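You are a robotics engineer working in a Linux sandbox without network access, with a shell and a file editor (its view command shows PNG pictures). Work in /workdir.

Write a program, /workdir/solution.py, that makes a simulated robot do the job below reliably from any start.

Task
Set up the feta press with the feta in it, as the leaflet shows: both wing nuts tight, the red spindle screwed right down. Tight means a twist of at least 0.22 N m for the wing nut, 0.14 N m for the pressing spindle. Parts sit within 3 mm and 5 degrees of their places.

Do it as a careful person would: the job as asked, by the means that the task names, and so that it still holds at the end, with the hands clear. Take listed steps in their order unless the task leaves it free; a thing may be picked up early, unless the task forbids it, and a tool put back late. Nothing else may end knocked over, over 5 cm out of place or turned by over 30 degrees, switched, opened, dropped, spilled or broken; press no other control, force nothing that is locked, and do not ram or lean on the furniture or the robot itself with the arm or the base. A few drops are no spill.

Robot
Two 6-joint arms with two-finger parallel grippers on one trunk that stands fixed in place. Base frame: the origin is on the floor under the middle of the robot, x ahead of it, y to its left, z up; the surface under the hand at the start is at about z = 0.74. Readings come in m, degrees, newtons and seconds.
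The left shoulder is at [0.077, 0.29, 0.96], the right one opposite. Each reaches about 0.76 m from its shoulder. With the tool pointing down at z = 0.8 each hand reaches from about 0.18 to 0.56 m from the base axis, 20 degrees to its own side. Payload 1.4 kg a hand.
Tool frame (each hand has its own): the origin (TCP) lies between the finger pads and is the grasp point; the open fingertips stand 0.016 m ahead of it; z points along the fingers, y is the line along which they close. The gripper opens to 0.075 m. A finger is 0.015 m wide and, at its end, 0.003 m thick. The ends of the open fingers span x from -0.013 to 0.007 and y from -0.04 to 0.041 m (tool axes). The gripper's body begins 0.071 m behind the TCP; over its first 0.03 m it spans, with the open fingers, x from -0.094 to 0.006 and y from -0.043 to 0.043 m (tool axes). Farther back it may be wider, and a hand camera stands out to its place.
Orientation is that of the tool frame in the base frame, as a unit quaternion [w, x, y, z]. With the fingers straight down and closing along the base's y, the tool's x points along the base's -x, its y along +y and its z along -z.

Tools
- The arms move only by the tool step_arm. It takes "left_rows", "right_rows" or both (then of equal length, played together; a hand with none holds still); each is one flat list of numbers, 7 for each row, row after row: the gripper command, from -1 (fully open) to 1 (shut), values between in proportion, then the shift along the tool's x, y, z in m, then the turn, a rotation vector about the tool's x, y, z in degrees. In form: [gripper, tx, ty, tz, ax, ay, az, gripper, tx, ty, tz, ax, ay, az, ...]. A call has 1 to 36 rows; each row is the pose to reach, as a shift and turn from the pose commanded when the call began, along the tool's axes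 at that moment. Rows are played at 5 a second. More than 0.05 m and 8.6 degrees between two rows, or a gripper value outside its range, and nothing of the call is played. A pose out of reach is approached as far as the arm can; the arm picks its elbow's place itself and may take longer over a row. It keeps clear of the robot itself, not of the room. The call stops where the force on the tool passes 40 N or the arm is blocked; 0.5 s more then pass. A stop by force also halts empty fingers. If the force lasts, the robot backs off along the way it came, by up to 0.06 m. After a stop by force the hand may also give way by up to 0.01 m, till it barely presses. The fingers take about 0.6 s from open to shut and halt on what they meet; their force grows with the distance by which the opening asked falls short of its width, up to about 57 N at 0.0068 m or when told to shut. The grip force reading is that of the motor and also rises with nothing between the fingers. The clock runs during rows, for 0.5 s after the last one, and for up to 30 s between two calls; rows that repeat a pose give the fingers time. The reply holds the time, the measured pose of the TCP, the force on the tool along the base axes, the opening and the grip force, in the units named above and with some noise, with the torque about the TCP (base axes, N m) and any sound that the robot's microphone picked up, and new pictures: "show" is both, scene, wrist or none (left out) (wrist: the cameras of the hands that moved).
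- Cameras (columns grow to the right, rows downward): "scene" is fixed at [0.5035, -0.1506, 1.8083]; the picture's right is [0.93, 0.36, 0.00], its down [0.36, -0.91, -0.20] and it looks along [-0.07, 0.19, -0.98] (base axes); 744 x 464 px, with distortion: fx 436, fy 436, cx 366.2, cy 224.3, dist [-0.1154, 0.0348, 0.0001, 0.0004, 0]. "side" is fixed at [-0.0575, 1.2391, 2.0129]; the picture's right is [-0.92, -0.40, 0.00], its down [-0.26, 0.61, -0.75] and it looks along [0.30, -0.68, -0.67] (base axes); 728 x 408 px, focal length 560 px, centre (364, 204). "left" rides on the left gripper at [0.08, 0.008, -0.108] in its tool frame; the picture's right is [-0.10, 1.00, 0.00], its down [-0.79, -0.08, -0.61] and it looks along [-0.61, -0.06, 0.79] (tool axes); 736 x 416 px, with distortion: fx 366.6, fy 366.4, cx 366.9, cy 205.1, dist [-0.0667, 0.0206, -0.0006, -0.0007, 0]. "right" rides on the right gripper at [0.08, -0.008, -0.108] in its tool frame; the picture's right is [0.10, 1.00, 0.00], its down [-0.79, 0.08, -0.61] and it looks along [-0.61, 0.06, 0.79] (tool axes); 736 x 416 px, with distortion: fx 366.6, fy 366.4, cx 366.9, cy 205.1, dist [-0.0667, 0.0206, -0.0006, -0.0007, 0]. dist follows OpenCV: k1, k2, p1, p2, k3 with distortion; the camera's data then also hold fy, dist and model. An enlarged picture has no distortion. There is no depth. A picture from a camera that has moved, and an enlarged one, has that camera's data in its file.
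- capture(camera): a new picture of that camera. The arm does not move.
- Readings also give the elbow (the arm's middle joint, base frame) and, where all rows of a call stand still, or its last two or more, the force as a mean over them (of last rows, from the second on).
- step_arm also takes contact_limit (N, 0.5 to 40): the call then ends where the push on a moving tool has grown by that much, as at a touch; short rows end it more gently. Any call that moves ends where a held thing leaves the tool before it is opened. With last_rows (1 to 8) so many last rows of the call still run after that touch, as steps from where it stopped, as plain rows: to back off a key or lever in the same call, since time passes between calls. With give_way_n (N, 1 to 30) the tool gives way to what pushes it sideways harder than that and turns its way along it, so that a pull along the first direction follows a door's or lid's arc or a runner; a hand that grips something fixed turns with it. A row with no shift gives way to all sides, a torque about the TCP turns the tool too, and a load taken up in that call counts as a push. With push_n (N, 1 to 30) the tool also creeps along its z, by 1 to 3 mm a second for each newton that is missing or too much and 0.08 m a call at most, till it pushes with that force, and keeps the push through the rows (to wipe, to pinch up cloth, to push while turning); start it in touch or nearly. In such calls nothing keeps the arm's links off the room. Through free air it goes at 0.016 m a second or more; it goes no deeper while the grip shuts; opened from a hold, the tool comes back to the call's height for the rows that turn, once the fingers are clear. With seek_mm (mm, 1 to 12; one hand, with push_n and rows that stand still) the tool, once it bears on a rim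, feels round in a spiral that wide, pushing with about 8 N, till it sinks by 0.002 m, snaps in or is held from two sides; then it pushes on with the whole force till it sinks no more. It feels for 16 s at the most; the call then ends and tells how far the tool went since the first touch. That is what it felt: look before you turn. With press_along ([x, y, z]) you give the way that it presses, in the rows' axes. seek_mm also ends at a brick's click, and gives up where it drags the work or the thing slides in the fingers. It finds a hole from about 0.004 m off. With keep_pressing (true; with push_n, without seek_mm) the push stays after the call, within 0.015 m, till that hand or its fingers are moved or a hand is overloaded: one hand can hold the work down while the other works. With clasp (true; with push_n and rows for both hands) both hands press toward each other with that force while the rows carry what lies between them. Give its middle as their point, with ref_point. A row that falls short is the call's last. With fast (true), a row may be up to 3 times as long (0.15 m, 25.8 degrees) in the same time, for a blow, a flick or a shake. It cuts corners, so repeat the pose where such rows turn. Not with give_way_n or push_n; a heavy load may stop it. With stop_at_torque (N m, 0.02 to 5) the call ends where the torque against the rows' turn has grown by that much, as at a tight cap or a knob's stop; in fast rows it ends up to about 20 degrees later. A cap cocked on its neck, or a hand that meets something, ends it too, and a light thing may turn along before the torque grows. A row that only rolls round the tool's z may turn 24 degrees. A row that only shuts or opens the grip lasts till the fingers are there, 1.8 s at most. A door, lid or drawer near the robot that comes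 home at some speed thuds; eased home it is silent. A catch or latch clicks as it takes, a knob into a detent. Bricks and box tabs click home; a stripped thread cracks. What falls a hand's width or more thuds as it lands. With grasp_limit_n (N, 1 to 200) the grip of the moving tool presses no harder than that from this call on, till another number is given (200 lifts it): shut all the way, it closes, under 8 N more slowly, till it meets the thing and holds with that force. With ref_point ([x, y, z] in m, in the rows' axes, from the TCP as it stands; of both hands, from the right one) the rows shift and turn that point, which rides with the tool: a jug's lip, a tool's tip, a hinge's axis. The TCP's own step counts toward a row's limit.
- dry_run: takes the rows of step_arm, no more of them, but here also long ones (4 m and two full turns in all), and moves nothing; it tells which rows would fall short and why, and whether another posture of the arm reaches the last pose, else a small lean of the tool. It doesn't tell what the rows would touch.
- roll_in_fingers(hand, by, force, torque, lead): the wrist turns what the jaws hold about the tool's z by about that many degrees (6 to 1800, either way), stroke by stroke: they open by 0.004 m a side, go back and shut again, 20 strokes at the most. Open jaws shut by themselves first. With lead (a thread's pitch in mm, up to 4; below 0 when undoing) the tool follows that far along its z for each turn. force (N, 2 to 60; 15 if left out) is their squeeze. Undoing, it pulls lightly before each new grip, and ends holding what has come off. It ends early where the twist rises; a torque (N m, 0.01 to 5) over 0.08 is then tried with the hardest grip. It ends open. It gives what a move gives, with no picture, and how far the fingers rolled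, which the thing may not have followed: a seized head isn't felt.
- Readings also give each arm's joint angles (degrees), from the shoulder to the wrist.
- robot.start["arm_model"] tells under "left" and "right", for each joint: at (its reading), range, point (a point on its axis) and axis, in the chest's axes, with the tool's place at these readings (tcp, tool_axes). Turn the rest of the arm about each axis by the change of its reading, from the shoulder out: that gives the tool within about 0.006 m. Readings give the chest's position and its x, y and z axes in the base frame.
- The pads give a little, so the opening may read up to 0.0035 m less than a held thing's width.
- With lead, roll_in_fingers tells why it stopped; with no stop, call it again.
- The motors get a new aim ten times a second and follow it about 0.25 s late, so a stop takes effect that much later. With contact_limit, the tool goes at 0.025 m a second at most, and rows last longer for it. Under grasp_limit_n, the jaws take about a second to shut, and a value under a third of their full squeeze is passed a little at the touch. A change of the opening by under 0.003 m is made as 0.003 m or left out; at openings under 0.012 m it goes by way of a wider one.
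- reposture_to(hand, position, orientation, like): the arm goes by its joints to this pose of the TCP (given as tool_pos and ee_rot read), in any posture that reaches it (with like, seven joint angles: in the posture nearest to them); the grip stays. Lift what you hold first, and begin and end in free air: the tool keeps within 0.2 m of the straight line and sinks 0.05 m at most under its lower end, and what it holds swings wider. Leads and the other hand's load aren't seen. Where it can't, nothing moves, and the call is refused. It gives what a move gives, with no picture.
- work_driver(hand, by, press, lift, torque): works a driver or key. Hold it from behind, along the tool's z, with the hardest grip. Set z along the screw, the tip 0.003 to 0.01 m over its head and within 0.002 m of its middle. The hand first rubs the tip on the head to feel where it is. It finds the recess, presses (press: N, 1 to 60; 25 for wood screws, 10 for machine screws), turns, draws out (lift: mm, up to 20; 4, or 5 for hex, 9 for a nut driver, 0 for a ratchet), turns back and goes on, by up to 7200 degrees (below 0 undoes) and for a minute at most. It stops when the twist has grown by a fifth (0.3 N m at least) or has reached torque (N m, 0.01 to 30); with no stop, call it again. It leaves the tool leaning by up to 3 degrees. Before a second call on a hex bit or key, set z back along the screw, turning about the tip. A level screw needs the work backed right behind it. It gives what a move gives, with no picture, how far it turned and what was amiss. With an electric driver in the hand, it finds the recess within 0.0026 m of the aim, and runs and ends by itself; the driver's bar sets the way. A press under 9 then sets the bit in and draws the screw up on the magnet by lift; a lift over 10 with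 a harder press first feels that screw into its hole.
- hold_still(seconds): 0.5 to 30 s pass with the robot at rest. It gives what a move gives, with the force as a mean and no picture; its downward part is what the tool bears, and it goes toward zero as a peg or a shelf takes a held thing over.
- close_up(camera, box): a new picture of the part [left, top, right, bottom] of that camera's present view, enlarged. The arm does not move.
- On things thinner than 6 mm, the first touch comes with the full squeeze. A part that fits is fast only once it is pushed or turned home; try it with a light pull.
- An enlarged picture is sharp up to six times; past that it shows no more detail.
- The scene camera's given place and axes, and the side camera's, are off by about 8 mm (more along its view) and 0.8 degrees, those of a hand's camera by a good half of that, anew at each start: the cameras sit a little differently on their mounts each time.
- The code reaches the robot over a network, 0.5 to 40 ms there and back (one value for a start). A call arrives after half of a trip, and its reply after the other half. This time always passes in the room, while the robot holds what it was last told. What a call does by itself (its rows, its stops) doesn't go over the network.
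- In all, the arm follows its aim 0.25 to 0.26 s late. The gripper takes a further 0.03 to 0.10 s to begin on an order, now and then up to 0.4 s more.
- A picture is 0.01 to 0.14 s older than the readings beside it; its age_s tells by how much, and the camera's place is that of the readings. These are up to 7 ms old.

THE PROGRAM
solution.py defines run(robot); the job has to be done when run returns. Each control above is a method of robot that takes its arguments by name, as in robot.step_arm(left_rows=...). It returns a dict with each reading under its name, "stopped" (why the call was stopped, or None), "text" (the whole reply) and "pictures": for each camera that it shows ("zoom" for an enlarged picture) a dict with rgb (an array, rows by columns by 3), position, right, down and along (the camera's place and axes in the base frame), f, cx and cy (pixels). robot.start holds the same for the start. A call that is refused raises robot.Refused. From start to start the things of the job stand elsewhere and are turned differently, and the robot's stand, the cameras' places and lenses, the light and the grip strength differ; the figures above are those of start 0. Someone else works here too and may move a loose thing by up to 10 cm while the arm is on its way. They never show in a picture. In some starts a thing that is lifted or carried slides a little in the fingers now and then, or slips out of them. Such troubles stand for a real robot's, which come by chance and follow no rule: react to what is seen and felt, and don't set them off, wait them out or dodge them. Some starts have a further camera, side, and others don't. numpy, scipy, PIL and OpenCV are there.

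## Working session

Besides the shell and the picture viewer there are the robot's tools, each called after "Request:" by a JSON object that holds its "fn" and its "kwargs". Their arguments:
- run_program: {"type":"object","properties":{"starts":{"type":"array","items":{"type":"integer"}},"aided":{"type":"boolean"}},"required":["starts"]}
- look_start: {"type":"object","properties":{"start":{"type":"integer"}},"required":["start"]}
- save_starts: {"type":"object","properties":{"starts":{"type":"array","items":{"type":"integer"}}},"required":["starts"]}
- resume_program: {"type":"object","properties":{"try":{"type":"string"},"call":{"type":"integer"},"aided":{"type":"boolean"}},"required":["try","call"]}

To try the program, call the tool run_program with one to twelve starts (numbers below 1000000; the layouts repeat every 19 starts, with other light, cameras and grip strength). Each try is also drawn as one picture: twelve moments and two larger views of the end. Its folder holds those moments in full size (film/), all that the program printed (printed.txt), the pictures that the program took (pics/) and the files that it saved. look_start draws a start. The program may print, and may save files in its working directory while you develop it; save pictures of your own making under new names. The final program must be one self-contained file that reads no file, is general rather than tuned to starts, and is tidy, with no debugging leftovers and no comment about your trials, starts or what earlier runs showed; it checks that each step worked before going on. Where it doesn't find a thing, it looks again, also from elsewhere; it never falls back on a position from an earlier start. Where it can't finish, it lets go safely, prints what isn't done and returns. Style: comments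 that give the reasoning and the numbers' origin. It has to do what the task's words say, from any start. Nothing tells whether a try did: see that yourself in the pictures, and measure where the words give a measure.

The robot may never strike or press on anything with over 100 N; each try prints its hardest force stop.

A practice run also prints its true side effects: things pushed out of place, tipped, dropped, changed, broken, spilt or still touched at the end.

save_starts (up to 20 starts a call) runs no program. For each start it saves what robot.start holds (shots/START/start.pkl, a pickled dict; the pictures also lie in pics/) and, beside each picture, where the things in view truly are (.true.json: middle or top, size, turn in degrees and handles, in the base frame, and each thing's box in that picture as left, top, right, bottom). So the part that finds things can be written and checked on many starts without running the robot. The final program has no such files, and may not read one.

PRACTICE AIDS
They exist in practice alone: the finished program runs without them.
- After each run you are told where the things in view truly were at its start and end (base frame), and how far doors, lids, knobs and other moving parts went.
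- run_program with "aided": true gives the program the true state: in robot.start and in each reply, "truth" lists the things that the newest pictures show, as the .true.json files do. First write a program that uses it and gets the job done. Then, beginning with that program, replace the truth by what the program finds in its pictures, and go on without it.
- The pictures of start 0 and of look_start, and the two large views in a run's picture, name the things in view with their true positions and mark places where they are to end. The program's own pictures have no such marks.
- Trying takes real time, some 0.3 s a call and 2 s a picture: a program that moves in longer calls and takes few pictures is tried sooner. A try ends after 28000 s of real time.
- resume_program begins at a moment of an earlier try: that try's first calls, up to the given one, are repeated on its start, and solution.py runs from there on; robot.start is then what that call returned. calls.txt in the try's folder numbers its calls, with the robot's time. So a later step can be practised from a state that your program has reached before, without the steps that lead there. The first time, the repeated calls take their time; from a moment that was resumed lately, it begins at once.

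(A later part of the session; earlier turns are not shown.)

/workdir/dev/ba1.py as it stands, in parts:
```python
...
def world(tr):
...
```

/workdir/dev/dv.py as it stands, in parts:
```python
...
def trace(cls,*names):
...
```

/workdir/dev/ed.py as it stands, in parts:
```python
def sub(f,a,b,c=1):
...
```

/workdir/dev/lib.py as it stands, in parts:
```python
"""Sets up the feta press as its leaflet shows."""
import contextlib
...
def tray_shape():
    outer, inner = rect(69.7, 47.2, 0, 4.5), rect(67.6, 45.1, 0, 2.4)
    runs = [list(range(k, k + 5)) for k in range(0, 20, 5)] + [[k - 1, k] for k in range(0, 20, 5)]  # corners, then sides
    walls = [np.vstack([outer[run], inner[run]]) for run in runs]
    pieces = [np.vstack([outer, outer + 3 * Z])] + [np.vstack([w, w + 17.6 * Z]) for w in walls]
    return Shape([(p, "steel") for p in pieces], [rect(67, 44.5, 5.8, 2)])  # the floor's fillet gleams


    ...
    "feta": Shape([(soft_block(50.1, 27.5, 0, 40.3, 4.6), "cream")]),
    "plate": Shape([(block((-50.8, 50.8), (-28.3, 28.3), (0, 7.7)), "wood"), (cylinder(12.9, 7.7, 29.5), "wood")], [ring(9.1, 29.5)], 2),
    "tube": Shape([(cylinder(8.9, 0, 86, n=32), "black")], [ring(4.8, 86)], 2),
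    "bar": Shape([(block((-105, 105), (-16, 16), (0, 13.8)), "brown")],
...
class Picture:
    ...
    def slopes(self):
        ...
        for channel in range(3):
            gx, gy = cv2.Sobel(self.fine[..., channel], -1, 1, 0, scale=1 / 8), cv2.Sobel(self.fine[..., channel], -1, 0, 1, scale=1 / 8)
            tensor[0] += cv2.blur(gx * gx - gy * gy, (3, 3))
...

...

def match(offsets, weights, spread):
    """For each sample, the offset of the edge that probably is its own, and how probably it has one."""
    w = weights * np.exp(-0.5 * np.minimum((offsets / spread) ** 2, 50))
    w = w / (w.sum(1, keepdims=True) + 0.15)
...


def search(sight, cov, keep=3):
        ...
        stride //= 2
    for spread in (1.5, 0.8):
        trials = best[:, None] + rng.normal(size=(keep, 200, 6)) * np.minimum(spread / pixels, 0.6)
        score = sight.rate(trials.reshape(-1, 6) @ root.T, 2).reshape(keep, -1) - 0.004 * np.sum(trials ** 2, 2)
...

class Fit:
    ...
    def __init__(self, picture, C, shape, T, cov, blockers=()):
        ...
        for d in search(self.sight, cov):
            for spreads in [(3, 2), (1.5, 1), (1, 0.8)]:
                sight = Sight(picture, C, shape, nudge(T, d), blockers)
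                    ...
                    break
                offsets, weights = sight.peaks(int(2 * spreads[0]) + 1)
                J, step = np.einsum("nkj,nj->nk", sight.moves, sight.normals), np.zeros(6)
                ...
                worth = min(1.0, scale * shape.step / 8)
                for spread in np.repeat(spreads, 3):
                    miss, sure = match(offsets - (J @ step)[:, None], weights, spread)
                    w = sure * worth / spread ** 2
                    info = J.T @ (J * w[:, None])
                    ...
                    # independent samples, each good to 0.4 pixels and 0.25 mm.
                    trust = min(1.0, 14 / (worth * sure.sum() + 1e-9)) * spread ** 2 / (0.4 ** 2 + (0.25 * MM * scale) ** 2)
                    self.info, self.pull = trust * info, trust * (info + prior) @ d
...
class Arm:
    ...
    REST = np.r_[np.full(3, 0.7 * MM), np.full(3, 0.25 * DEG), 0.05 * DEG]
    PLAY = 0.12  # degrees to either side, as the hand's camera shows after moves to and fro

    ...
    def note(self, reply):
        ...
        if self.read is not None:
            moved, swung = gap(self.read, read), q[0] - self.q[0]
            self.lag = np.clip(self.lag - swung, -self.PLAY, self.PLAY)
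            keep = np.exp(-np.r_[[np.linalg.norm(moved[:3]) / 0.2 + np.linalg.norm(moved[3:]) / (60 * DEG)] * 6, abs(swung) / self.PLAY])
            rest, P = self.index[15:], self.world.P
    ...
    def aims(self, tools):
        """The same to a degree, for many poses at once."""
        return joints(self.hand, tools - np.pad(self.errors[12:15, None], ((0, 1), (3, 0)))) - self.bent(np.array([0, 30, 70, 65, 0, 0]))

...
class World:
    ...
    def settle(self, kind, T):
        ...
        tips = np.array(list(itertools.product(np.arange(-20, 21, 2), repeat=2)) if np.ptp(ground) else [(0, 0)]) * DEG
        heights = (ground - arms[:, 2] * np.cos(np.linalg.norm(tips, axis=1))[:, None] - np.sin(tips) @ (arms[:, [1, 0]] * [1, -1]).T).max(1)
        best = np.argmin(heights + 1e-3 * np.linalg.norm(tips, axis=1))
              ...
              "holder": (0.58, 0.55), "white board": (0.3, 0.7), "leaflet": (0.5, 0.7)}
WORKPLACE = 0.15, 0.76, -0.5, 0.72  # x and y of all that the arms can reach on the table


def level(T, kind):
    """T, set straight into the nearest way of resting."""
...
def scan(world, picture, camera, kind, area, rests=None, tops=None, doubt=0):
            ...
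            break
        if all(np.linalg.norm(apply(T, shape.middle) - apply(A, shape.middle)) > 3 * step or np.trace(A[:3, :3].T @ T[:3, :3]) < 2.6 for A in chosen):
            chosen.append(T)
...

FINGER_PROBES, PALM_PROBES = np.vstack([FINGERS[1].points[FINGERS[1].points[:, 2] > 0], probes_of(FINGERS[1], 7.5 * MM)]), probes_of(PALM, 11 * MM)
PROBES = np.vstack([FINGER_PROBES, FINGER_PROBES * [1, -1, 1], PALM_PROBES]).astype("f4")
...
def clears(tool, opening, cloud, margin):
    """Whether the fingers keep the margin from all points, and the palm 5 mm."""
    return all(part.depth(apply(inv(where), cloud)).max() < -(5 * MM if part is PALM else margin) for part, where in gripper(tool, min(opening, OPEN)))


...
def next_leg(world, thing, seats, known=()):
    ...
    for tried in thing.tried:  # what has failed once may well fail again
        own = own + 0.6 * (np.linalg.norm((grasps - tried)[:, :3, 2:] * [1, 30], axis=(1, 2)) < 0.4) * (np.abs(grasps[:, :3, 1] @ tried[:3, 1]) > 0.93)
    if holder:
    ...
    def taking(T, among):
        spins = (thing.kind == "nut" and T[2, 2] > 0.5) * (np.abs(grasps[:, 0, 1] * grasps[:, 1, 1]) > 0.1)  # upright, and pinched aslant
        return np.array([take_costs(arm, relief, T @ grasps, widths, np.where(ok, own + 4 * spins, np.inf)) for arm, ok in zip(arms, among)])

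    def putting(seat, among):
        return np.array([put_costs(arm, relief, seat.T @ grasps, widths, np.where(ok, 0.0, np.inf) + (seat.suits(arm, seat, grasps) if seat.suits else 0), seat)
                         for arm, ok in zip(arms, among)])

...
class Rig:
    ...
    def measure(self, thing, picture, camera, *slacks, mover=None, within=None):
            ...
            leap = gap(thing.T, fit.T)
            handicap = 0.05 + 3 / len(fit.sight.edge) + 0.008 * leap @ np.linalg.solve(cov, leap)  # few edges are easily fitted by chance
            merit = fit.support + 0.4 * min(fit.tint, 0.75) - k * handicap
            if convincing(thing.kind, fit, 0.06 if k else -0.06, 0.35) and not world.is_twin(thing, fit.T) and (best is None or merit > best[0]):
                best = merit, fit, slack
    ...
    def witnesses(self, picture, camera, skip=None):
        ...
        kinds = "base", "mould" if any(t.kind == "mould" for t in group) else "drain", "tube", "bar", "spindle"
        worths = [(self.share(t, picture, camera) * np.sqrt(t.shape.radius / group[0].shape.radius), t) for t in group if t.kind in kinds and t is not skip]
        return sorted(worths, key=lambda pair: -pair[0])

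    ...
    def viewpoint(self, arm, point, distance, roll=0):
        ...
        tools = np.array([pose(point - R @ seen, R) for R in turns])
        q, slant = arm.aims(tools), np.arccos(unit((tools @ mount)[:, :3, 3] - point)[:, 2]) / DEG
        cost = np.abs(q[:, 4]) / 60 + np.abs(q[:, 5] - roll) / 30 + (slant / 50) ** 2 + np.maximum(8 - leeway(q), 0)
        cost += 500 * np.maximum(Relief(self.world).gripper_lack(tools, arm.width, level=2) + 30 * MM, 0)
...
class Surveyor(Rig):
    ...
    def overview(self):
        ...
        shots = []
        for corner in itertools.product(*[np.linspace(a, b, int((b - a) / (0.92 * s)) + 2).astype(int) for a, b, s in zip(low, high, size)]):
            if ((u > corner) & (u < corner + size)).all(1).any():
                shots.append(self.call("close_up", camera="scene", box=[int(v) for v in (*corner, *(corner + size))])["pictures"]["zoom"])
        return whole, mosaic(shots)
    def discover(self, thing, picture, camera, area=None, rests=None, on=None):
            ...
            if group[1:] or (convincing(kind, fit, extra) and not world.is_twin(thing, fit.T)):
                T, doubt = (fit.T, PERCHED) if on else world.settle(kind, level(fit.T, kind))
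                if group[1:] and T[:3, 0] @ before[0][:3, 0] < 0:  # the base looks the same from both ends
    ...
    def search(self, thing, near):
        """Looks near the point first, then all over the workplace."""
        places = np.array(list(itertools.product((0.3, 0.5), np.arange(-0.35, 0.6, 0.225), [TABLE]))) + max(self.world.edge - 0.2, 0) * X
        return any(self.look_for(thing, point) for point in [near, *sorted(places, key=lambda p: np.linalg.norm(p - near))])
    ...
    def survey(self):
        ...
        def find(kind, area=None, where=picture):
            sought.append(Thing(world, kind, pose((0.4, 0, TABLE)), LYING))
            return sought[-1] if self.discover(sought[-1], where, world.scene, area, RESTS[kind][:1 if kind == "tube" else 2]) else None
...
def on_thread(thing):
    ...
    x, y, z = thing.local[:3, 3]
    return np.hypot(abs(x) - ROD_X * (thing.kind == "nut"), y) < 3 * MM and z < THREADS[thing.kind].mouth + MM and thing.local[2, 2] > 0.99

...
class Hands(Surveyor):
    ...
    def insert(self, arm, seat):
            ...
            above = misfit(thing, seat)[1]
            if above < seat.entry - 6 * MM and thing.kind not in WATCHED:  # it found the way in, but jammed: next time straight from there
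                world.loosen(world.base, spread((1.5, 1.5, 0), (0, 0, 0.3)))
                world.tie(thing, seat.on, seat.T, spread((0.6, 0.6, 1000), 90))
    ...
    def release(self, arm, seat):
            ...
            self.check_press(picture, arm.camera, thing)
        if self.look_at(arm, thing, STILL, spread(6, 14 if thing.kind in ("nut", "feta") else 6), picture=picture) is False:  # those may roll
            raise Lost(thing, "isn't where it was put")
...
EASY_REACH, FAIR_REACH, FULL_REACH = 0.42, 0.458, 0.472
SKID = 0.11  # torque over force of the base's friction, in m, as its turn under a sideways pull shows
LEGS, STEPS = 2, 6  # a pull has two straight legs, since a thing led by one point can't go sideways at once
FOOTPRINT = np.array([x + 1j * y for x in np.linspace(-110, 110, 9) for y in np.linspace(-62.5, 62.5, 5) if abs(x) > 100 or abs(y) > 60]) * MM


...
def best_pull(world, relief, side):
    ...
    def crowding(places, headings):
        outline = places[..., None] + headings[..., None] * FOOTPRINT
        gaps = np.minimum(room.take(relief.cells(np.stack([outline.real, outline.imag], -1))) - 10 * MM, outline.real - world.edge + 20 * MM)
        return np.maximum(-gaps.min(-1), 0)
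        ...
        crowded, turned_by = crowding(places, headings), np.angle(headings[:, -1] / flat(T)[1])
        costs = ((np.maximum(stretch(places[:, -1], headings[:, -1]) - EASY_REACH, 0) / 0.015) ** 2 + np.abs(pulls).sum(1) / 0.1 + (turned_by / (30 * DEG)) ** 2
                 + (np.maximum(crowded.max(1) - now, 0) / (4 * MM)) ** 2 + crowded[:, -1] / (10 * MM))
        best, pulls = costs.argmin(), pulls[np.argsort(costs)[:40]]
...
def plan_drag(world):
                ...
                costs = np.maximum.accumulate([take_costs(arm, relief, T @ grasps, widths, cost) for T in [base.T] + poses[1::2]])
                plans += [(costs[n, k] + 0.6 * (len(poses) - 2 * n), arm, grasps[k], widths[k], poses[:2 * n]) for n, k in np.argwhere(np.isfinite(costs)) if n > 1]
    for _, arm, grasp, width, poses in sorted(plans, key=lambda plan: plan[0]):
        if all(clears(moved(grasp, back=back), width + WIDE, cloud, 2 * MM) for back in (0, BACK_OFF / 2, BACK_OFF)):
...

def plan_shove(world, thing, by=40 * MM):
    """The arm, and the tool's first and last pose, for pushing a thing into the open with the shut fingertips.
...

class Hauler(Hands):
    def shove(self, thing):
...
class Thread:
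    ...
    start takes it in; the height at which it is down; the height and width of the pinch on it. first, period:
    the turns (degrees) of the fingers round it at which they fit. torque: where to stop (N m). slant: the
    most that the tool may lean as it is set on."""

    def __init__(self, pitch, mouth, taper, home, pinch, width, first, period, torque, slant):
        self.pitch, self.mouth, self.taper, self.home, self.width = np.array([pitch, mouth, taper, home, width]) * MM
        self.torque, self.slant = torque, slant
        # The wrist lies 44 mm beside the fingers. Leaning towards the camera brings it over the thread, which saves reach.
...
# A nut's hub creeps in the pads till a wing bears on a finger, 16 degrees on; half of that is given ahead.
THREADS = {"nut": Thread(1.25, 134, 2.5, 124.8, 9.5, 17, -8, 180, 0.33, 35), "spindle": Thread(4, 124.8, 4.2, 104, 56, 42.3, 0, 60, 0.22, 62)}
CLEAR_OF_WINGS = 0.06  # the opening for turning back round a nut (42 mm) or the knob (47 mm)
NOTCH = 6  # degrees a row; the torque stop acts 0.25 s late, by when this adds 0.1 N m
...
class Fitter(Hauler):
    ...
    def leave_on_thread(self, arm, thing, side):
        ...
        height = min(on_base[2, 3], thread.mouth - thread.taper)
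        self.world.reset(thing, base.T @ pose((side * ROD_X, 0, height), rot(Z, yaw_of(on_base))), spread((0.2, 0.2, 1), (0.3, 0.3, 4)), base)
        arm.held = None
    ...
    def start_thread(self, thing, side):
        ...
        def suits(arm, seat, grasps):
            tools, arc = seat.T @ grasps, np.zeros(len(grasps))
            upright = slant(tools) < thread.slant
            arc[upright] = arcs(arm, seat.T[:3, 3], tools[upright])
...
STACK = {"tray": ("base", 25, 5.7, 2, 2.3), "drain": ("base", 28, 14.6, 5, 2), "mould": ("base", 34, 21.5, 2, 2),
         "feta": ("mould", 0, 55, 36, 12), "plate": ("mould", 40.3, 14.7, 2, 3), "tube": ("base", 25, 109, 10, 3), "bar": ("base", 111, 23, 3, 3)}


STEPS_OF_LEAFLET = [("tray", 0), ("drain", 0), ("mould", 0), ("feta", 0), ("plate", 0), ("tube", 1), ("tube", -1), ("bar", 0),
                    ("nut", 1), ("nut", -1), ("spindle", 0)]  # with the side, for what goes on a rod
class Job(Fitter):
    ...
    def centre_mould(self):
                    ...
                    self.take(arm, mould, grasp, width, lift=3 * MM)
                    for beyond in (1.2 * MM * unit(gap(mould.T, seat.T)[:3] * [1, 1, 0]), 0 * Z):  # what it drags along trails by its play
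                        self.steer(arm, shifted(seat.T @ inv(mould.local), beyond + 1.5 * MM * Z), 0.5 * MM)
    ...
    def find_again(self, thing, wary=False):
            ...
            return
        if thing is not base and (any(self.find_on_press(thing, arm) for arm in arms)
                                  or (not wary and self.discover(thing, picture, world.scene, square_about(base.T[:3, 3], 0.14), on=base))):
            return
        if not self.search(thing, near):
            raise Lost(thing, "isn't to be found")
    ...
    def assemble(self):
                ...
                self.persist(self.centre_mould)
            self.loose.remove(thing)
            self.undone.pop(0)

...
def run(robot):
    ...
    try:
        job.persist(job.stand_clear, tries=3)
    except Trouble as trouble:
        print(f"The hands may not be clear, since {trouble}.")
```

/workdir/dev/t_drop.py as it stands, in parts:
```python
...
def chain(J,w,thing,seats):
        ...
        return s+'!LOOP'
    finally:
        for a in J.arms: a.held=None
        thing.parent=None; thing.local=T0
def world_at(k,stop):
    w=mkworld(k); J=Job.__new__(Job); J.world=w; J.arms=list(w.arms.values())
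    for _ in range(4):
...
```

```bash
cd /workdir/dev; export PYTHONPATH=.:$PYTHONPATH; cat > /tmp/e.py <<'E'
from ed import *
sub('p00','"""Sets up the feta press as its leaflet shows."""','''"""Sets up the feta press as its leaflet shows: on the base go the drip tray, the drain plate, the mould, the
feta, the pressing plate, two spacer tubes, the cross bar, two wing nuts and the spindle, in that order.

The parts have 1 to 2 mm of play, while the readings of the arms are off by millimetres and degrees. So every
pose comes from fitting a part's shape to a picture, and one Kalman filter turns these fits into the poses of all
things and the errors of arms and cameras. Grasps are planned anew for each part as it lies. A step that doesn't
check out raises Trouble; what was lost is then looked for, and the step is tried again.

Lengths are in m and angles in degrees unless noted; a pose is a 4 x 4 matrix.
"""''')
sub('p20','''    pieces = [np.vstack([outer, outer + 3 * Z])]''','''    pieces = [np.vstack([outer, outer + 3 * Z])]''')
sub('p20','''    runs = [list(range(k, k + 5)) for k in range(0, 20, 5)] + [[k - 1, k] for k in range(0, 20, 5)]  # corners, then sides
    walls = [np.vstack([outer[run], inner[run]]) for run in runs]''','''    spans = [list(range(k, k + 5)) for k in range(0, 20, 5)] + [[k - 1, k] for k in range(0, 20, 5)]  # corners, then sides
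    walls = [np.vstack([outer[span], inner[span]]) for span in spans]''')
sub('p20','''(cylinder(12.9, 7.7, 29.5), "wood")], [ring(9.1, 29.5)], 2),''','''(cylinder(12.9, 7.7, 29.5), "wood")],
                   [ring(9.1, 29.5)], 2),''')
sub('p30','''            gx, gy = cv2.Sobel(self.fine[..., channel], -1, 1, 0, scale=1 / 8), cv2.Sobel(self.fine[..., channel], -1, 0, 1, scale=1 / 8)''',
'''            gx, gy = (cv2.Sobel(self.fine[..., channel], -1, dx, 1 - dx, scale=1 / 8) for dx in (1, 0))''')
sub('p30','def match(offsets, weights, spread):','def match(offsets, weights, sigma):')
sub('p30','(offsets / spread) ** 2','(offsets / sigma) ** 2')
sub('p30','''    for spread in (1.5, 0.8):''','''    for sigma in (1.5, 0.8):''')
sub('p30','np.minimum(spread / pixels, 0.6)','np.minimum(sigma / pixels, 0.6)')
sub('p30','for spreads in [(3, 2), (1.5, 1), (1, 0.8)]:','for sigmas in [(3, 2), (1.5, 1), (1, 0.8)]:  # pixels')
sub('p30','int(2 * spreads[0])','int(2 * sigmas[0])')
sub('p30','for spread in np.repeat(spreads, 3):','for sigma in np.repeat(sigmas, 3):')
sub('p30','weights, spread)','weights, sigma)')
sub('p30','worth / spread ** 2','worth / sigma ** 2')
sub('p30','* spread ** 2 / (0.4','* sigma ** 2 / (0.4')
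sub('p40','''            moved, swung = gap(self.read, read), q[0] - self.q[0]
''','''            step, swung = gap(self.read, read), q[0] - self.q[0]
''')
sub('p40','''            keep = np.exp(-np.r_[[np.linalg.norm(moved[:3]) / 0.2 + np.linalg.norm(moved[3:]) / (60 * DEG)] * 6, abs(swung) / self.PLAY])''',
'''            change = np.linalg.norm(step[:3]) / 0.2 + np.linalg.norm(step[3:]) / (60 * DEG)  # 1 is a new posture
            keep = np.exp(-np.r_[[change] * 6, abs(swung) / self.PLAY])''')
sub('p40','''        return joints(self.hand, tools - np.pad(self.errors[12:15, None], ((0, 1), (3, 0)))) - self.bent(np.array([0, 30, 70, 65, 0, 0]))''',
'''        usual = np.array([0, 30, 70, 65, 0, 0])
        return joints(self.hand, tools - np.pad(self.errors[12:15, None], ((0, 1), (3, 0)))) - self.bent(usual)''')
sub('p40','''        heights = (ground - arms[:, 2] * np.cos(np.linalg.norm(tips, axis=1))[:, None] - np.sin(tips) @ (arms[:, [1, 0]] * [1, -1]).T).max(1)''',
'''        rises = arms[:, 2] * np.cos(np.linalg.norm(tips, axis=1))[:, None] + np.sin(tips) @ (arms[:, [1, 0]] * [1, -1]).T
        heights = (ground - rises).max(1)''')
sub('p40','''  # degrees to either side, as the hand's camera shows after moves to and fro''','''  # degrees to either side: 1 mm at the TCP, measured with the hand's camera''')
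sub('p50','''        if all(np.linalg.norm(apply(T, shape.middle) - apply(A, shape.middle)) > 3 * step or np.trace(A[:3, :3].T @ T[:3, :3]) < 2.6 for A in chosen):''',
'''        if all(np.linalg.norm(apply(T - A, shape.middle)) > 3 * step or np.trace(A[:3, :3].T @ T[:3, :3]) < 2.6 for A in chosen):''')
sub('p50','''def level(T, kind):''','''def levelled(T, kind):''')
sub('p70','level(fit.T, kind)','levelled(fit.T, kind)')
sub('p60','''FINGER_PROBES, PALM_PROBES = np.vstack([FINGERS[1].points[FINGERS[1].points[:, 2] > 0], probes_of(FINGERS[1], 7.5 * MM)]), probes_of(PALM, 11 * MM)''',
'''FINGER_PROBES = np.vstack([FINGERS[1].points[FINGERS[1].points[:, 2] > 0], probes_of(FINGERS[1], 7.5 * MM)])
PALM_PROBES = probes_of(PALM, 11 * MM)''')
sub('p60','''else margin) for part, where in gripper(tool, min(opening, OPEN)))''','''else margin)
               for part, where in gripper(tool, min(opening, OPEN)))''')
sub('p60','''        own = own + 0.6 * (np.linalg.norm((grasps - tried)[:, :3, 2:] * [1, 30], axis=(1, 2)) < 0.4) * (np.abs(grasps[:, :3, 1] @ tried[:3, 1]) > 0.93)''',
'''        near = np.linalg.norm((grasps - tried)[:, :3, 2:] * [1, 30], axis=(1, 2)) < 0.4
        own = own + 0.6 * (near & (np.abs(grasps[:, :3, 1] @ tried[:3, 1]) > 0.93))''')
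sub('p60','''        spins = (thing.kind == "nut" and T[2, 2] > 0.5) * (np.abs(grasps[:, 0, 1] * grasps[:, 1, 1]) > 0.1)  # upright, and pinched aslant
        return np.array([take_costs(arm, relief, T @ grasps, widths, np.where(ok, own + 4 * spins, np.inf)) for arm, ok in zip(arms, among)])''',
'''        aslant = np.abs(grasps[:, 0, 1] * grasps[:, 1, 1]) > 0.1
        costs = own + 4 * aslant * (thing.kind == "nut" and T[2, 2] > 0.5)  # an upright nut would spin out of such a pinch
        return np.array([take_costs(arm, relief, T @ grasps, widths, np.where(ok, costs, np.inf)) for arm, ok in zip(arms, among)])''')
sub('p60','''        return np.array([put_costs(arm, relief, seat.T @ grasps, widths, np.where(ok, 0.0, np.inf) + (seat.suits(arm, seat, grasps) if seat.suits else 0), seat)
                         for arm, ok in zip(arms, among)])''','''        costs = [np.where(ok, seat.suits(arm, seat, grasps) if seat.suits else 0.0, np.inf) for arm, ok in zip(arms, among)]
        return np.array([put_costs(arm, relief, seat.T @ grasps, widths, cost, seat) for arm, cost in zip(arms, costs)])''')
sub('p70','''            handicap = 0.05 + 3 / len(fit.sight.edge) + 0.008 * leap @ np.linalg.solve(cov, leap)  # few edges are easily fitted by chance''',
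'''            handicap = 0.05 + 3 / len(fit.sight.edge) + 0.008 * leap @ np.linalg.solve(cov, leap)  # few edges may fit by chance''')
sub('p70','''            if convincing(thing.kind, fit, 0.06 if k else -0.06, 0.35) and not world.is_twin(thing, fit.T) and (best is None or merit > best[0]):''',
'''            counts = convincing(thing.kind, fit, 0.06 if k else -0.06, 0.35) and not world.is_twin(thing, fit.T)
            if counts and (best is None or merit > best[0]):''')
sub('p70','''        worths = [(self.share(t, picture, camera) * np.sqrt(t.shape.radius / group[0].shape.radius), t) for t in group if t.kind in kinds and t is not skip]''',
'''        worths = [(self.share(t, picture, camera) * np.sqrt(t.shape.radius / group[0].shape.radius), t)
                  for t in group if t.kind in kinds and t is not skip]''')
sub('p70','''        for corner in itertools.product(*[np.linspace(a, b, int((b - a) / (0.92 * s)) + 2).astype(int) for a, b, s in zip(low, high, size)]):
            if ((u > corner) & (u < corner + size)).all(1).any():
                shots.append(self.call("close_up", camera="scene", box=[int(v) for v in (*corner, *(corner + size))])["pictures"]["zoom"])''',
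'''        columns, rows = (np.linspace(a, b, int((b - a) / (0.92 * s)) + 2).astype(int) for a, b, s in zip(low, high, size))
        for corner in itertools.product(columns, rows):
            if ((u > corner) & (u < corner + size)).all(1).any():
                box = [int(v) for v in np.r_[corner, corner + size]]
                shots.append(self.call("close_up", camera="scene", box=box)["pictures"]["zoom"])''')
sub('p70','''        places = np.array(list(itertools.product((0.3, 0.5), np.arange(-0.35, 0.6, 0.225), [TABLE]))) + max(self.world.edge - 0.2, 0) * X''',
'''        xs = max(self.world.edge, 0.2) + np.array([0.1, 0.3])
        places = np.array(list(itertools.product(xs, np.arange(-0.35, 0.6, 0.225), [TABLE])))''')
sub('p70','''        q, slant = arm.aims(tools), np.arccos(unit((tools @ mount)[:, :3, 3] - point)[:, 2]) / DEG
        cost = np.abs(q[:, 4]) / 60 + np.abs(q[:, 5] - roll) / 30 + (slant / 50) ** 2''','''        q, gaze = arm.aims(tools), np.arccos(unit((tools @ mount)[:, :3, 3] - point)[:, 2]) / DEG
        cost = np.abs(q[:, 4]) / 60 + np.abs(q[:, 5] - roll) / 30 + (gaze / 50) ** 2''')
sub('p50','''WORKPLACE = 0.15, 0.76, -0.5, 0.72  # x and y of all that the arms can reach on the table
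''','''WORKPLACE = 0.15, 0.76, -0.5, 0.72  # x and y of all that the arms can reach on the table
HANDY = np.array([0.4, 0, TABLE])  # the middle of what both arms reach; a search with nothing to go by begins there
''')
sub('p70','pose((0.4, 0, TABLE))','pose(HANDY)')
sub('p80','''    return np.hypot(abs(x) - ROD_X * (thing.kind == "nut"), y) < 3 * MM and z < THREADS[thing.kind].mouth + MM and thing.local[2, 2] > 0.99''',
'''    aside = np.hypot(abs(x) - ROD_X * (thing.kind == "nut"), y)
    return aside < 3 * MM and z < THREADS[thing.kind].mouth + MM and thing.local[2, 2] > 0.99''')
sub('p80','''            if above < seat.entry - 6 * MM and thing.kind not in WATCHED:  # it found the way in, but jammed: next time straight from there
''','''            if above < seat.entry - 6 * MM and thing.kind not in WATCHED:  # it found the way in, but jammed: aim there next time
''')
sub('p80','''        if self.look_at(arm, thing, STILL, spread(6, 14 if thing.kind in ("nut", "feta") else 6), picture=picture) is False:  # those may roll''',
'''        rolled = spread(6, 14 if thing.kind in ("nut", "feta") else 6)
        if self.look_at(arm, thing, STILL, rolled, picture=picture) is False:''')
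sub('p82','''np.linspace(-62.5, 62.5, 5) if abs(x) > 100''','''np.linspace(-62.5, 62.5, 5)
                      if abs(x) > 100''')
sub('p82',''', as its turn under a sideways pull shows''',''': how readily it turns under a sideways pull''')
sub('p82','''        gaps = np.minimum(room.take(relief.cells(np.stack([outline.real, outline.imag], -1))) - 10 * MM, outline.real - world.edge + 20 * MM)''',
'''        cells = relief.cells(np.stack([outline.real, outline.imag], -1))
        gaps = np.minimum(room.take(cells) - 10 * MM, outline.real - world.edge + 20 * MM)''')
sub('p82','''        costs = ((np.maximum(stretch(places[:, -1], headings[:, -1]) - EASY_REACH, 0) / 0.015) ** 2 + np.abs(pulls).sum(1) / 0.1 + (turned_by / (30 * DEG)) ** 2
''','''        too_far = np.maximum(stretch(places[:, -1], headings[:, -1]) - EASY_REACH, 0)
        costs = ((too_far / 0.015) ** 2 + np.abs(pulls).sum(1) / 0.1 + (turned_by / (30 * DEG)) ** 2
''')
sub('p82','''poses[:2 * n]) for n, k in np.argwhere''','''poses[:2 * n])
                          for n, k in np.argwhere''')
sub('p85','''THREADS = {"nut": Thread(1.25, 134, 2.5, 124.8, 9.5, 17, -8, 180, 0.33, 35), "spindle"''','''THREADS = {"nut": Thread(1.25, 134, 2.5, 124.8, 9.5, 17, -8, 180, 0.33, 35),
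           "spindle"''')
sub('p85','''torque: where to stop (N m). slant: the
    most that the tool may lean as it is set on."""''','''torque: where to stop (N m). most_lean:
    that of the tool as the part is set on."""''')
sub('p85','first, period, torque, slant):','first, period, torque, most_lean):')
sub('p85','self.torque, self.slant = torque, slant','self.torque, self.most_lean = torque, most_lean')
sub('p85','thread.slant','thread.most_lean')
sub('p85','''        self.world.reset(thing, base.T @ pose((side * ROD_X, 0, height), rot(Z, yaw_of(on_base))), spread((0.2, 0.2, 1), (0.3, 0.3, 4)), base)''',
'''        local = pose((side * ROD_X, 0, height), rot(Z, yaw_of(on_base)))
        self.world.reset(thing, base.T @ local, spread((0.2, 0.2, 1), (0.3, 0.3, 4)), base)''')
sub('p90','''"plate": ("mould", 40.3, 14.7, 2, 3), "tube": ("base", 25, 109, 10, 3), "bar": ("base", 111, 23, 3, 3)}


''','''"plate": ("mould", 40.3, 14.7, 2, 3), "tube": ("base", 25, 109, 10, 3),
         "bar": ("base", 111, 23, 3, 3)}
''')
sub('p90','''                    for beyond in (1.2 * MM * unit(gap(mould.T, seat.T)[:3] * [1, 1, 0]), 0 * Z):  # what it drags along trails by its play''',
'''                    way = unit(gap(mould.T, seat.T)[:3] * [1, 1, 0])
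                    for beyond in (1.2 * MM * way, 0 * Z):  # what it drags along trails by its play''')
sub('p90','''        if thing is not base and (any(self.find_on_press(thing, arm) for arm in arms)
                                  or (not wary and self.discover(thing, picture, world.scene, square_about(base.T[:3, 3], 0.14), on=base))):
            return
''','''        if thing is not base:
            if any(self.find_on_press(thing, arm) for arm in arms):
                return
            if not wary and self.discover(thing, picture, world.scene, square_about(base.T[:3, 3], 0.14), on=base):
                return
''')
sub('p90','''            self.loose.remove(thing)
''','''            print(f"The {kind} is {'screwed down' if kind in THREADS else 'in its place'}.")
            self.loose.remove(thing)
''')
sub('p90','''    try:
        job.persist(job.stand_clear, tries=3)
    except Trouble as trouble:
        print(f"The hands may not be clear, since {trouble}.")''','''    finally:
        try:
            job.persist(job.stand_clear, tries=3)
        except Trouble as trouble:
            print(f"The hands may not be clear, since {trouble}.")''')
E
python3 /tmp/e.py; cat t_drop.py; grep -n "level(" *.py | head
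```

```text
"""offline: can a dropped part be got?"""
from t_plan import *
np.set_printoptions(suppress=True,precision=2,linewidth=200)
def chain(J,w,thing,seats):
    known=[]; s=''; T0=thing.T; P0=thing.parent
    try:
        for n in range(10):
            leg=next_leg(w,thing,seats,known)
            if leg is None: return s+'!NOWAY'
            arm,grasp,width,seat=leg; known=[] if seat in seats or arm.held else [seat]
            if not arm.held:
                arm.T=thing.T@grasp; arm.width=width; thing.parent=arm; thing.local=inv(grasp); arm.held=thing; s+=arm.hand[0]+'%.0f'%slant(arm.T); continue
            arm.held=None
            if seat in seats: return s+'>%.0f'%slant(seat.T@grasp)
            thing.parent=None; thing.local=seat.ends
        return s+'!LOOP'
    finally:
        for a in J.arms: a.held=None
        thing.parent=None; thing.local=T0
def world_at(k,stop):
    w=mkworld(k); J=Job.__new__(Job); J.world=w; J.arms=list(w.arms.values())
    for _ in range(4):
        if stretch(*flat(w.base.T))>FULL_REACH: w.base.local=plan_drag(w)[3][-1]
    loose=[t for t in w.things if t.kind in PINCHES and t is not w.base]
    for kind,side in STEPS_OF_LEAFLET:
        c=[t for t in loose if t.kind==kind]
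        if not c: continue
        thing=c[0]; loose.remove(thing); seats=seats_of(J,thing,side)
        if (kind,side)==stop: return J,w,thing,seats
        thing.parent=w.base; thing.local=inv(w.base.T)@seats[0].T
        if kind in THREADS: thing.local[2,3]=THREADS[kind].home
def drop(w,t,seats,rng):
    rel=Relief(w,[t]); bare=Relief(w,[t]+w.all('green board','white board')); a=t.T[:3,3]
    while 1:
        f=rng.uniform(0.2,1); c=a*(1-f)+seats[0].T[:3,3]*f+rng.normal(size=3)*0.03
        R=rot(Z,rng.uniform(0,360))@RESTS[t.kind][t.kind=='tube'][0]
        T=w.settle(t.kind,pose(c-R@t.shape.middle,R))[0]
        if bare.lack(apply(T,t.shape.cloud),0)<3*MM: t.local=T; return
        T=pose(np.r_[c[:2],0]-R@t.shape.middle,R); T=shifted(T,(TABLE+0.025-apply(T,t.shape.cloud)[:,2].min())*Z)
        if 0<rel.lack(apply(T,t.shape.cloud),0)<3*MM and abs(rel.tops(apply(T,t.shape.middle))-TABLE-.025)<2*MM: t.local=T; return
if __name__=='__main__':
    rng=np.random.default_rng(int(sys.argv[1])); t0=time.time()
    while time.time()-t0<float(sys.argv[2]):
        k=int(rng.choice([0,1,6,9,10,16,3,5,14])); stop=[('tube',1),('tube',-1),('nut',1),('nut',-1),('spindle',0)][rng.integers(5)]
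        J,w,thing,seats=world_at(k,stop); start=thing.T
        for _ in range(3):
            thing.local=start; drop(w,thing,seats,rng); out=[]
            for n in range(3):
                out.append(chain(J,w,thing,seats))
                if 'NOWAY' not in out[-1]: break
                t1=time.time(); p=plan_shove(w,thing)
                if p is None: out.append('NOSHOVE'); break
                d=unit(gap(p[1],p[2])[:3]); out.append('shove%s%.0f(%.0fs)'%(p[0].hand[0],slant(p[1]),time.time()-t1)); thing.local=w.settle(thing.kind,shifted(thing.T,d*0.04))[0]
            print(k,stop,(apply(inv(w.base.T)@thing.T,thing.shape.middle)/MM).round(),out,flush=True)
lib.py:870:def level(T, kind):
lib.py:1557:                T, doubt = (fit.T, PERCHED) if on else world.settle(kind, level(fit.T, kind))
```

```bash
cd /workdir/dev; export PYTHONPATH=.:$PYTHONPATH; cat > /tmp/e.py <<'E'
from ed import *
swap('p82','def plan_shove','class Hauler','''def plan_shove(world, thing):
    """The arm, and the tool's first and last pose, for pushing a thing 40 to 70 mm into the open with the shut
    fingertips. Chance has a say, so that a shove which didn't help isn't repeated."""
    everything, others, rng = Relief(world), Relief(world, [thing]), np.random.default_rng()
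    cloud, middle = apply(thing.T, thing.shape.cloud), apply(thing.T, thing.shape.middle)
    turns = [rot(Z, yaw) @ DOWN @ rot(Y, lean) for yaw in range(0, 360, 30) for lean in range(-60, 61, 15)]
    best = np.inf, None
    for way in ring(1, 0, n=16):
        by = rng.uniform(40, 70) * MM
        end, track = middle + by * way, cloud + np.linspace(by / 6, by, 6)[:, None, None] * way
        if end[0] < world.edge + 0.06 or others.lack(track, 0).max() > max(others.lack(cloud, 0), 4 * MM):
            continue
        crowded = np.maximum(others.tops(end + np.vstack([ring(r * MM, 0, n=12) for r in (30, 60, 90)])) - TABLE - BOARD, 0).mean()
        cost = 200 * crowded + 15 * np.linalg.norm((end - HANDY)[:2]) + rng.random()
        for back in np.arange(0, thing.shape.radius + 25 * MM, 6 * MM):
            tip = middle - back * way
            tip[2] = everything.tops(tip) + 5 * MM
            ahead, beside, above = ((cloud - tip) @ np.c_[way, np.cross(Z, way), Z]).T
            met = ahead[(ahead > 0) & (np.abs(beside) < 6 * MM) & (above > 2 * MM)]
            if len(met):
                firsts = np.array([pose(tip - 16 * MM * R[:, 2], R) for R in turns])
                path = np.array([pose(s * (met.min() + by) * way) @ firsts for s in np.linspace(0, 1, 5)])
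                clear = np.max([everything.gripper_lack(firsts, 0), *(others.gripper_lack(tools, 0) for tools in path[1:])], 0) < MM
                for arm in world.arms.values():
                    costs = np.where(clear, cost + 10 * back + strain(arm, path[0], LIFT) + strain(arm, path[-1], LIFT), np.inf)
                    best = min(best, (costs.min(), (arm, *path[[0, -1], costs.argmin()])), key=lambda pair: pair[0])
    return best[1]


''')
E
python3 /tmp/e.py; cat > mk.sh <<'E'
#!/bin/bash
# concatenates the pieces into dev/lib.py
cd /workdir/dev && python3 - <<'P'
import glob,os
s='\n\n\n'.join(open(f).read().strip('\n') for f in sorted(glob.glob('src/p*.py')))+'\n'
open('lib.tmp','w').write(s); os.replace('lib.tmp','lib.py')
P
E
./mk.sh; python3 /tmp/unused.py lib.py
cat > t_drop2.py <<'E'
from t_drop import *
rng=np.random.default_rng(int(sys.argv[1])); t0=time.time()
while time.time()-t0<float(sys.argv[2]):
    k=int(rng.choice([0,1,6,9,10,16,3,5,14])); stop=[('nut',1),('nut',-1)][rng.integers(2)]
    J,w,t,seats=world_at(k,stop)
    for _ in range(3):
        while 1:
            c=apply(w.base.T,np.r_[rng.uniform(-150,150),rng.uniform(-100,100),0]*MM)
            R=rot(Z,rng.uniform(0,360))@RESTS['nut'][0][0]
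            rel=Relief(w,[t]); bare=Relief(w,[t]+w.all('green board','white board'))
            T=w.settle(t.kind,pose(c-R@t.shape.middle,R))[0]
            if bare.lack(apply(T,t.shape.cloud),0)<3*MM: t.local=T; break
            T=pose(np.r_[c[:2],0]-R@t.shape.middle,R); T=shifted(T,(TABLE+0.025-apply(T,t.shape.cloud)[:,2].min())*Z)
            if 0<rel.lack(apply(T,t.shape.cloud),0)<3*MM and abs(rel.tops(apply(T,t.shape.middle))-TABLE-.025)<2*MM: t.local=T; break
        at=(apply(inv(w.base.T)@t.T,t.shape.middle)/MM).round(); out=[]
        for n in range(4):
            out.append(chain(J,w,t,seats))
            if 'NOWAY' not in out[-1]: break
            t1=time.time(); p=plan_shove(w,t)
            if p is None: out.append('NOSHOVE'); continue
            d=gap(p[1],p[2])[:3]; out.append('shove%s%.0f(%.0fs)'%(p[0].hand[0],slant(p[1]),time.time()-t1)); t.local=w.settle(t.kind,shifted(t.T,d-unit(d)*0.01))[0]
        print(k,stop,at,out,flush=True)
E
(timeout 200 python3 t_drop2.py 1 100 > /tmp/d1.txt 2>&1 &) ; timeout 200 python3 t_drop2.py 2 100 > /tmp/d2.txt 2>&1; sleep 5; cat /tmp/d1.txt /tmp/d2.txt
```

```text
never loaded ['_', 'run']
lines 2477 >120 87 >140 0 >150 0 max 136
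10 ('nut', -1) [135. -71.   8.] ['r45r0>0']
10 ('nut', -1) [-4. 96.  8.] ['l8l30l0>0']
10 ('nut', -1) [-102.   94.    8.] ['!NOWAY', 'NOSHOVE', '!NOWAY', 'NOSHOVE', '!NOWAY', 'NOSHOVE', '!NOWAY', 'shovel15(0s)']
5 ('nut', 1) [-60.  63.  33.] ['!NOWAY', 'shovel30(0s)', 'l38l37l8>8']
5 ('nut', 1) [-133.  -45.    8.] ['!NOWAY', 'NOSHOVE', '!NOWAY', 'NOSHOVE', '!NOWAY', 'NOSHOVE', '!NOWAY', 'NOSHOVE']
5 ('nut', 1) [140.  37.   8.] ['l15l8>8']
```

```bash
cd /workdir; cat /tmp/d1.txt /tmp/d2.txt; pgrep -af python | head; python3 /tmp/unused.py dev/lib.py; cat solution.py | head -5
```

```text
10 ('nut', -1) [135. -71.   8.] ['r45r0>0']
10 ('nut', -1) [-4. 96.  8.] ['l8l30l0>0']
10 ('nut', -1) [-102.   94.    8.] ['!NOWAY', 'NOSHOVE', '!NOWAY', 'NOSHOVE', '!NOWAY', 'NOSHOVE', '!NOWAY', 'shovel15(0s)']
5 ('nut', 1) [-60.  63.  33.] ['!NOWAY', 'shovel30(0s)', 'l38l37l8>8']
5 ('nut', 1) [-133.  -45.    8.] ['!NOWAY', 'NOSHOVE', '!NOWAY', 'NOSHOVE', '!NOWAY', 'NOSHOVE', '!NOWAY', 'NOSHOVE']
5 ('nut', 1) [140.  37.   8.] ['l15l8>8']
never loaded ['_', 'run']
lines 2477 >120 87 >140 0 >150 0 max 136
import sys; sys.path.insert(0,'/workdir/dev')
import dv
def run(robot): dv.main(robot)
```

```bash
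cd /workdir/dev; export PYTHONPATH=.:$PYTHONPATH; cat > /tmp/e.py <<'E'
from ed import *
sub('p82','''        by = rng.uniform(40, 70) * MM
        end, track = middle + by * way, cloud + np.linspace(by / 6, by, 6)[:, None, None] * way
        if end[0] < world.edge + 0.06 or others.lack(track, 0).max() > max(others.lack(cloud, 0), 4 * MM):
            continue
''','''        steps = np.arange(10, rng.uniform(41, 71), 10)[:, None] * MM * way
        free = (others.lack(cloud + steps[:, None], 0) <= max(others.lack(cloud, 0), 4 * MM)) & ((middle + steps)[:, 0] > world.edge + 0.06)
        by = 10 * MM * np.cumprod(free).sum()
        if by < 15 * MM:
            continue
        end = middle + by * way
''')
sub('p82','''pushing a thing 40 to 70 mm into''','''pushing a thing up to 70 mm into''')
sub('p82','''        free = (others.lack(cloud + steps[:, None], 0) <= max(others.lack(cloud, 0), 4 * MM)) & ((middle + steps)[:, 0] > world.edge + 0.06)
        by = 10 * MM * np.cumprod(free).sum()
''','''        free = others.lack(cloud + steps[:, None], 0) <= max(others.lack(cloud, 0), 4 * MM)
        by = 10 * MM * np.cumprod(free & ((middle + steps)[:, 0] > world.edge + 0.06)).sum()
''')
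E
python3 /tmp/e.py; ./mk.sh; cat > /tmp/t3.py <<'E'
from t_drop import *
rng=np.random.default_rng(0)
for k,stop,at in [(5,('nut',1),(-133,-45)),(10,('nut',-1),(-102,94))]:
    J,w,t,seats=world_at(k,stop)
    for _ in range(4):
        c=apply(w.base.T,np.r_[at,0]*MM); R=rot(Z,rng.uniform(0,360))@RESTS['nut'][0][0]
        t.local=w.settle(t.kind,pose(c-R@t.shape.middle,R))[0]
        p=plan_shove(w,t); rel=Relief(w,[t])
        print(k,c.round(3),'edge',w.edge,'lack %.1f'%(rel.lack(apply(t.T,t.shape.cloud),0)/MM),p and (p[0].hand,slant(p[1]).round(),(gap(p[1],p[2])[:3]/MM).round()),flush=True)
E
timeout 100 python3 /tmp/t3.py
```

```text
5 [0.25 0.03 0.74] edge 0.176 lack 1.5 ('left', np.float64(15.0), array([-12.,  28.,   0.]))
5 [0.25 0.03 0.74] edge 0.176 lack 1.5 ('left', np.float64(15.0), array([-10.,  25.,   0.]))
5 [0.25 0.03 0.74] edge 0.176 lack 16.3 None
5 [0.25 0.03 0.74] edge 0.176 lack 1.5 None
10 [0.23 0.15 0.74] edge 0.249 lack 1.5 None
10 [0.23 0.15 0.74] edge 0.249 lack 1.5 None
10 [0.23 0.15 0.74] edge 0.249 lack 1.5 None
10 [0.23 0.15 0.74] edge 0.249 lack 1.5 None
```

```bash
cd /workdir/dev; export PYTHONPATH=.:$PYTHONPATH; cat > /tmp/e.py <<'E'
from ed import *
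sub('p82','''        by = 10 * MM * np.cumprod(free & ((middle + steps)[:, 0] > world.edge + 0.06)).sum()
''','''        safe = (middle + steps)[:, 0] > min(world.edge + 0.06, middle[0] - MM)
        by = 10 * MM * np.cumprod(free & safe).sum()
''')
E
python3 /tmp/e.py; ./mk.sh; timeout 100 python3 /tmp/t3.py; python3 /tmp/unused.py lib.py; timeout 200 python3 t_plan.py "[1]" "[3]" 2>&1 | tail -5; cp lib.py ../solution.py; cd ..; python3 -c "
import time;t=time.time()
import solution;print(time.time()-t)"; grep -nE "open\(|import |pickle|truth" solution.py; rm -rf __pycache__
```

```text
5 [0.25 0.02 0.74] edge 0.176 lack 1.5 ('left', np.float64(15.0), array([-12.,  28.,   0.]))
5 [0.25 0.02 0.74] edge 0.176 lack 1.5 ('left', np.float64(15.0), array([-10.,  25.,   0.]))
5 [0.25 0.02 0.74] edge 0.176 lack 16.0 ('left', np.float64(15.0), array([-11.,  27.,   0.]))
5 [0.25 0.02 0.74] edge 0.176 lack 1.5 ('left', np.float64(15.0), array([-11.,  27.,   0.]))
10 [0.25 0.16 0.74] edge 0.249 lack 1.5 ('left', np.float64(15.0), array([35., 35.,  0.]))
10 [0.25 0.16 0.74] edge 0.249 lack 1.5 ('left', np.float64(15.0), array([40., 40.,  0.]))
10 [0.25 0.16 0.74] edge 0.249 lack 1.5 ('left', np.float64(15.0), array([46., 19.,  0.]))
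10 [0.25 0.16 0.74] edge 0.249 lack 1.5 ('left', np.float64(15.0), array([47., 20.,  0.]))
never loaded ['_', 'run']
lines 2480 >120 87 >140 0 >150 0 max 136
3 1 tra:l15 dra:l0 mou:l15 fet:l15 pla:l0 tub:l30 tub:l30 bar:r30 nut:rl15 nut:rl8 spi:r45 41s
1.0857603549957275
11:import contextlib
12:import functools
13:import itertools
15:import cv2
16:import numpy as np
17:from scipy.spatial import ConvexHull
18:from scipy.spatial.transform import Rotation
```

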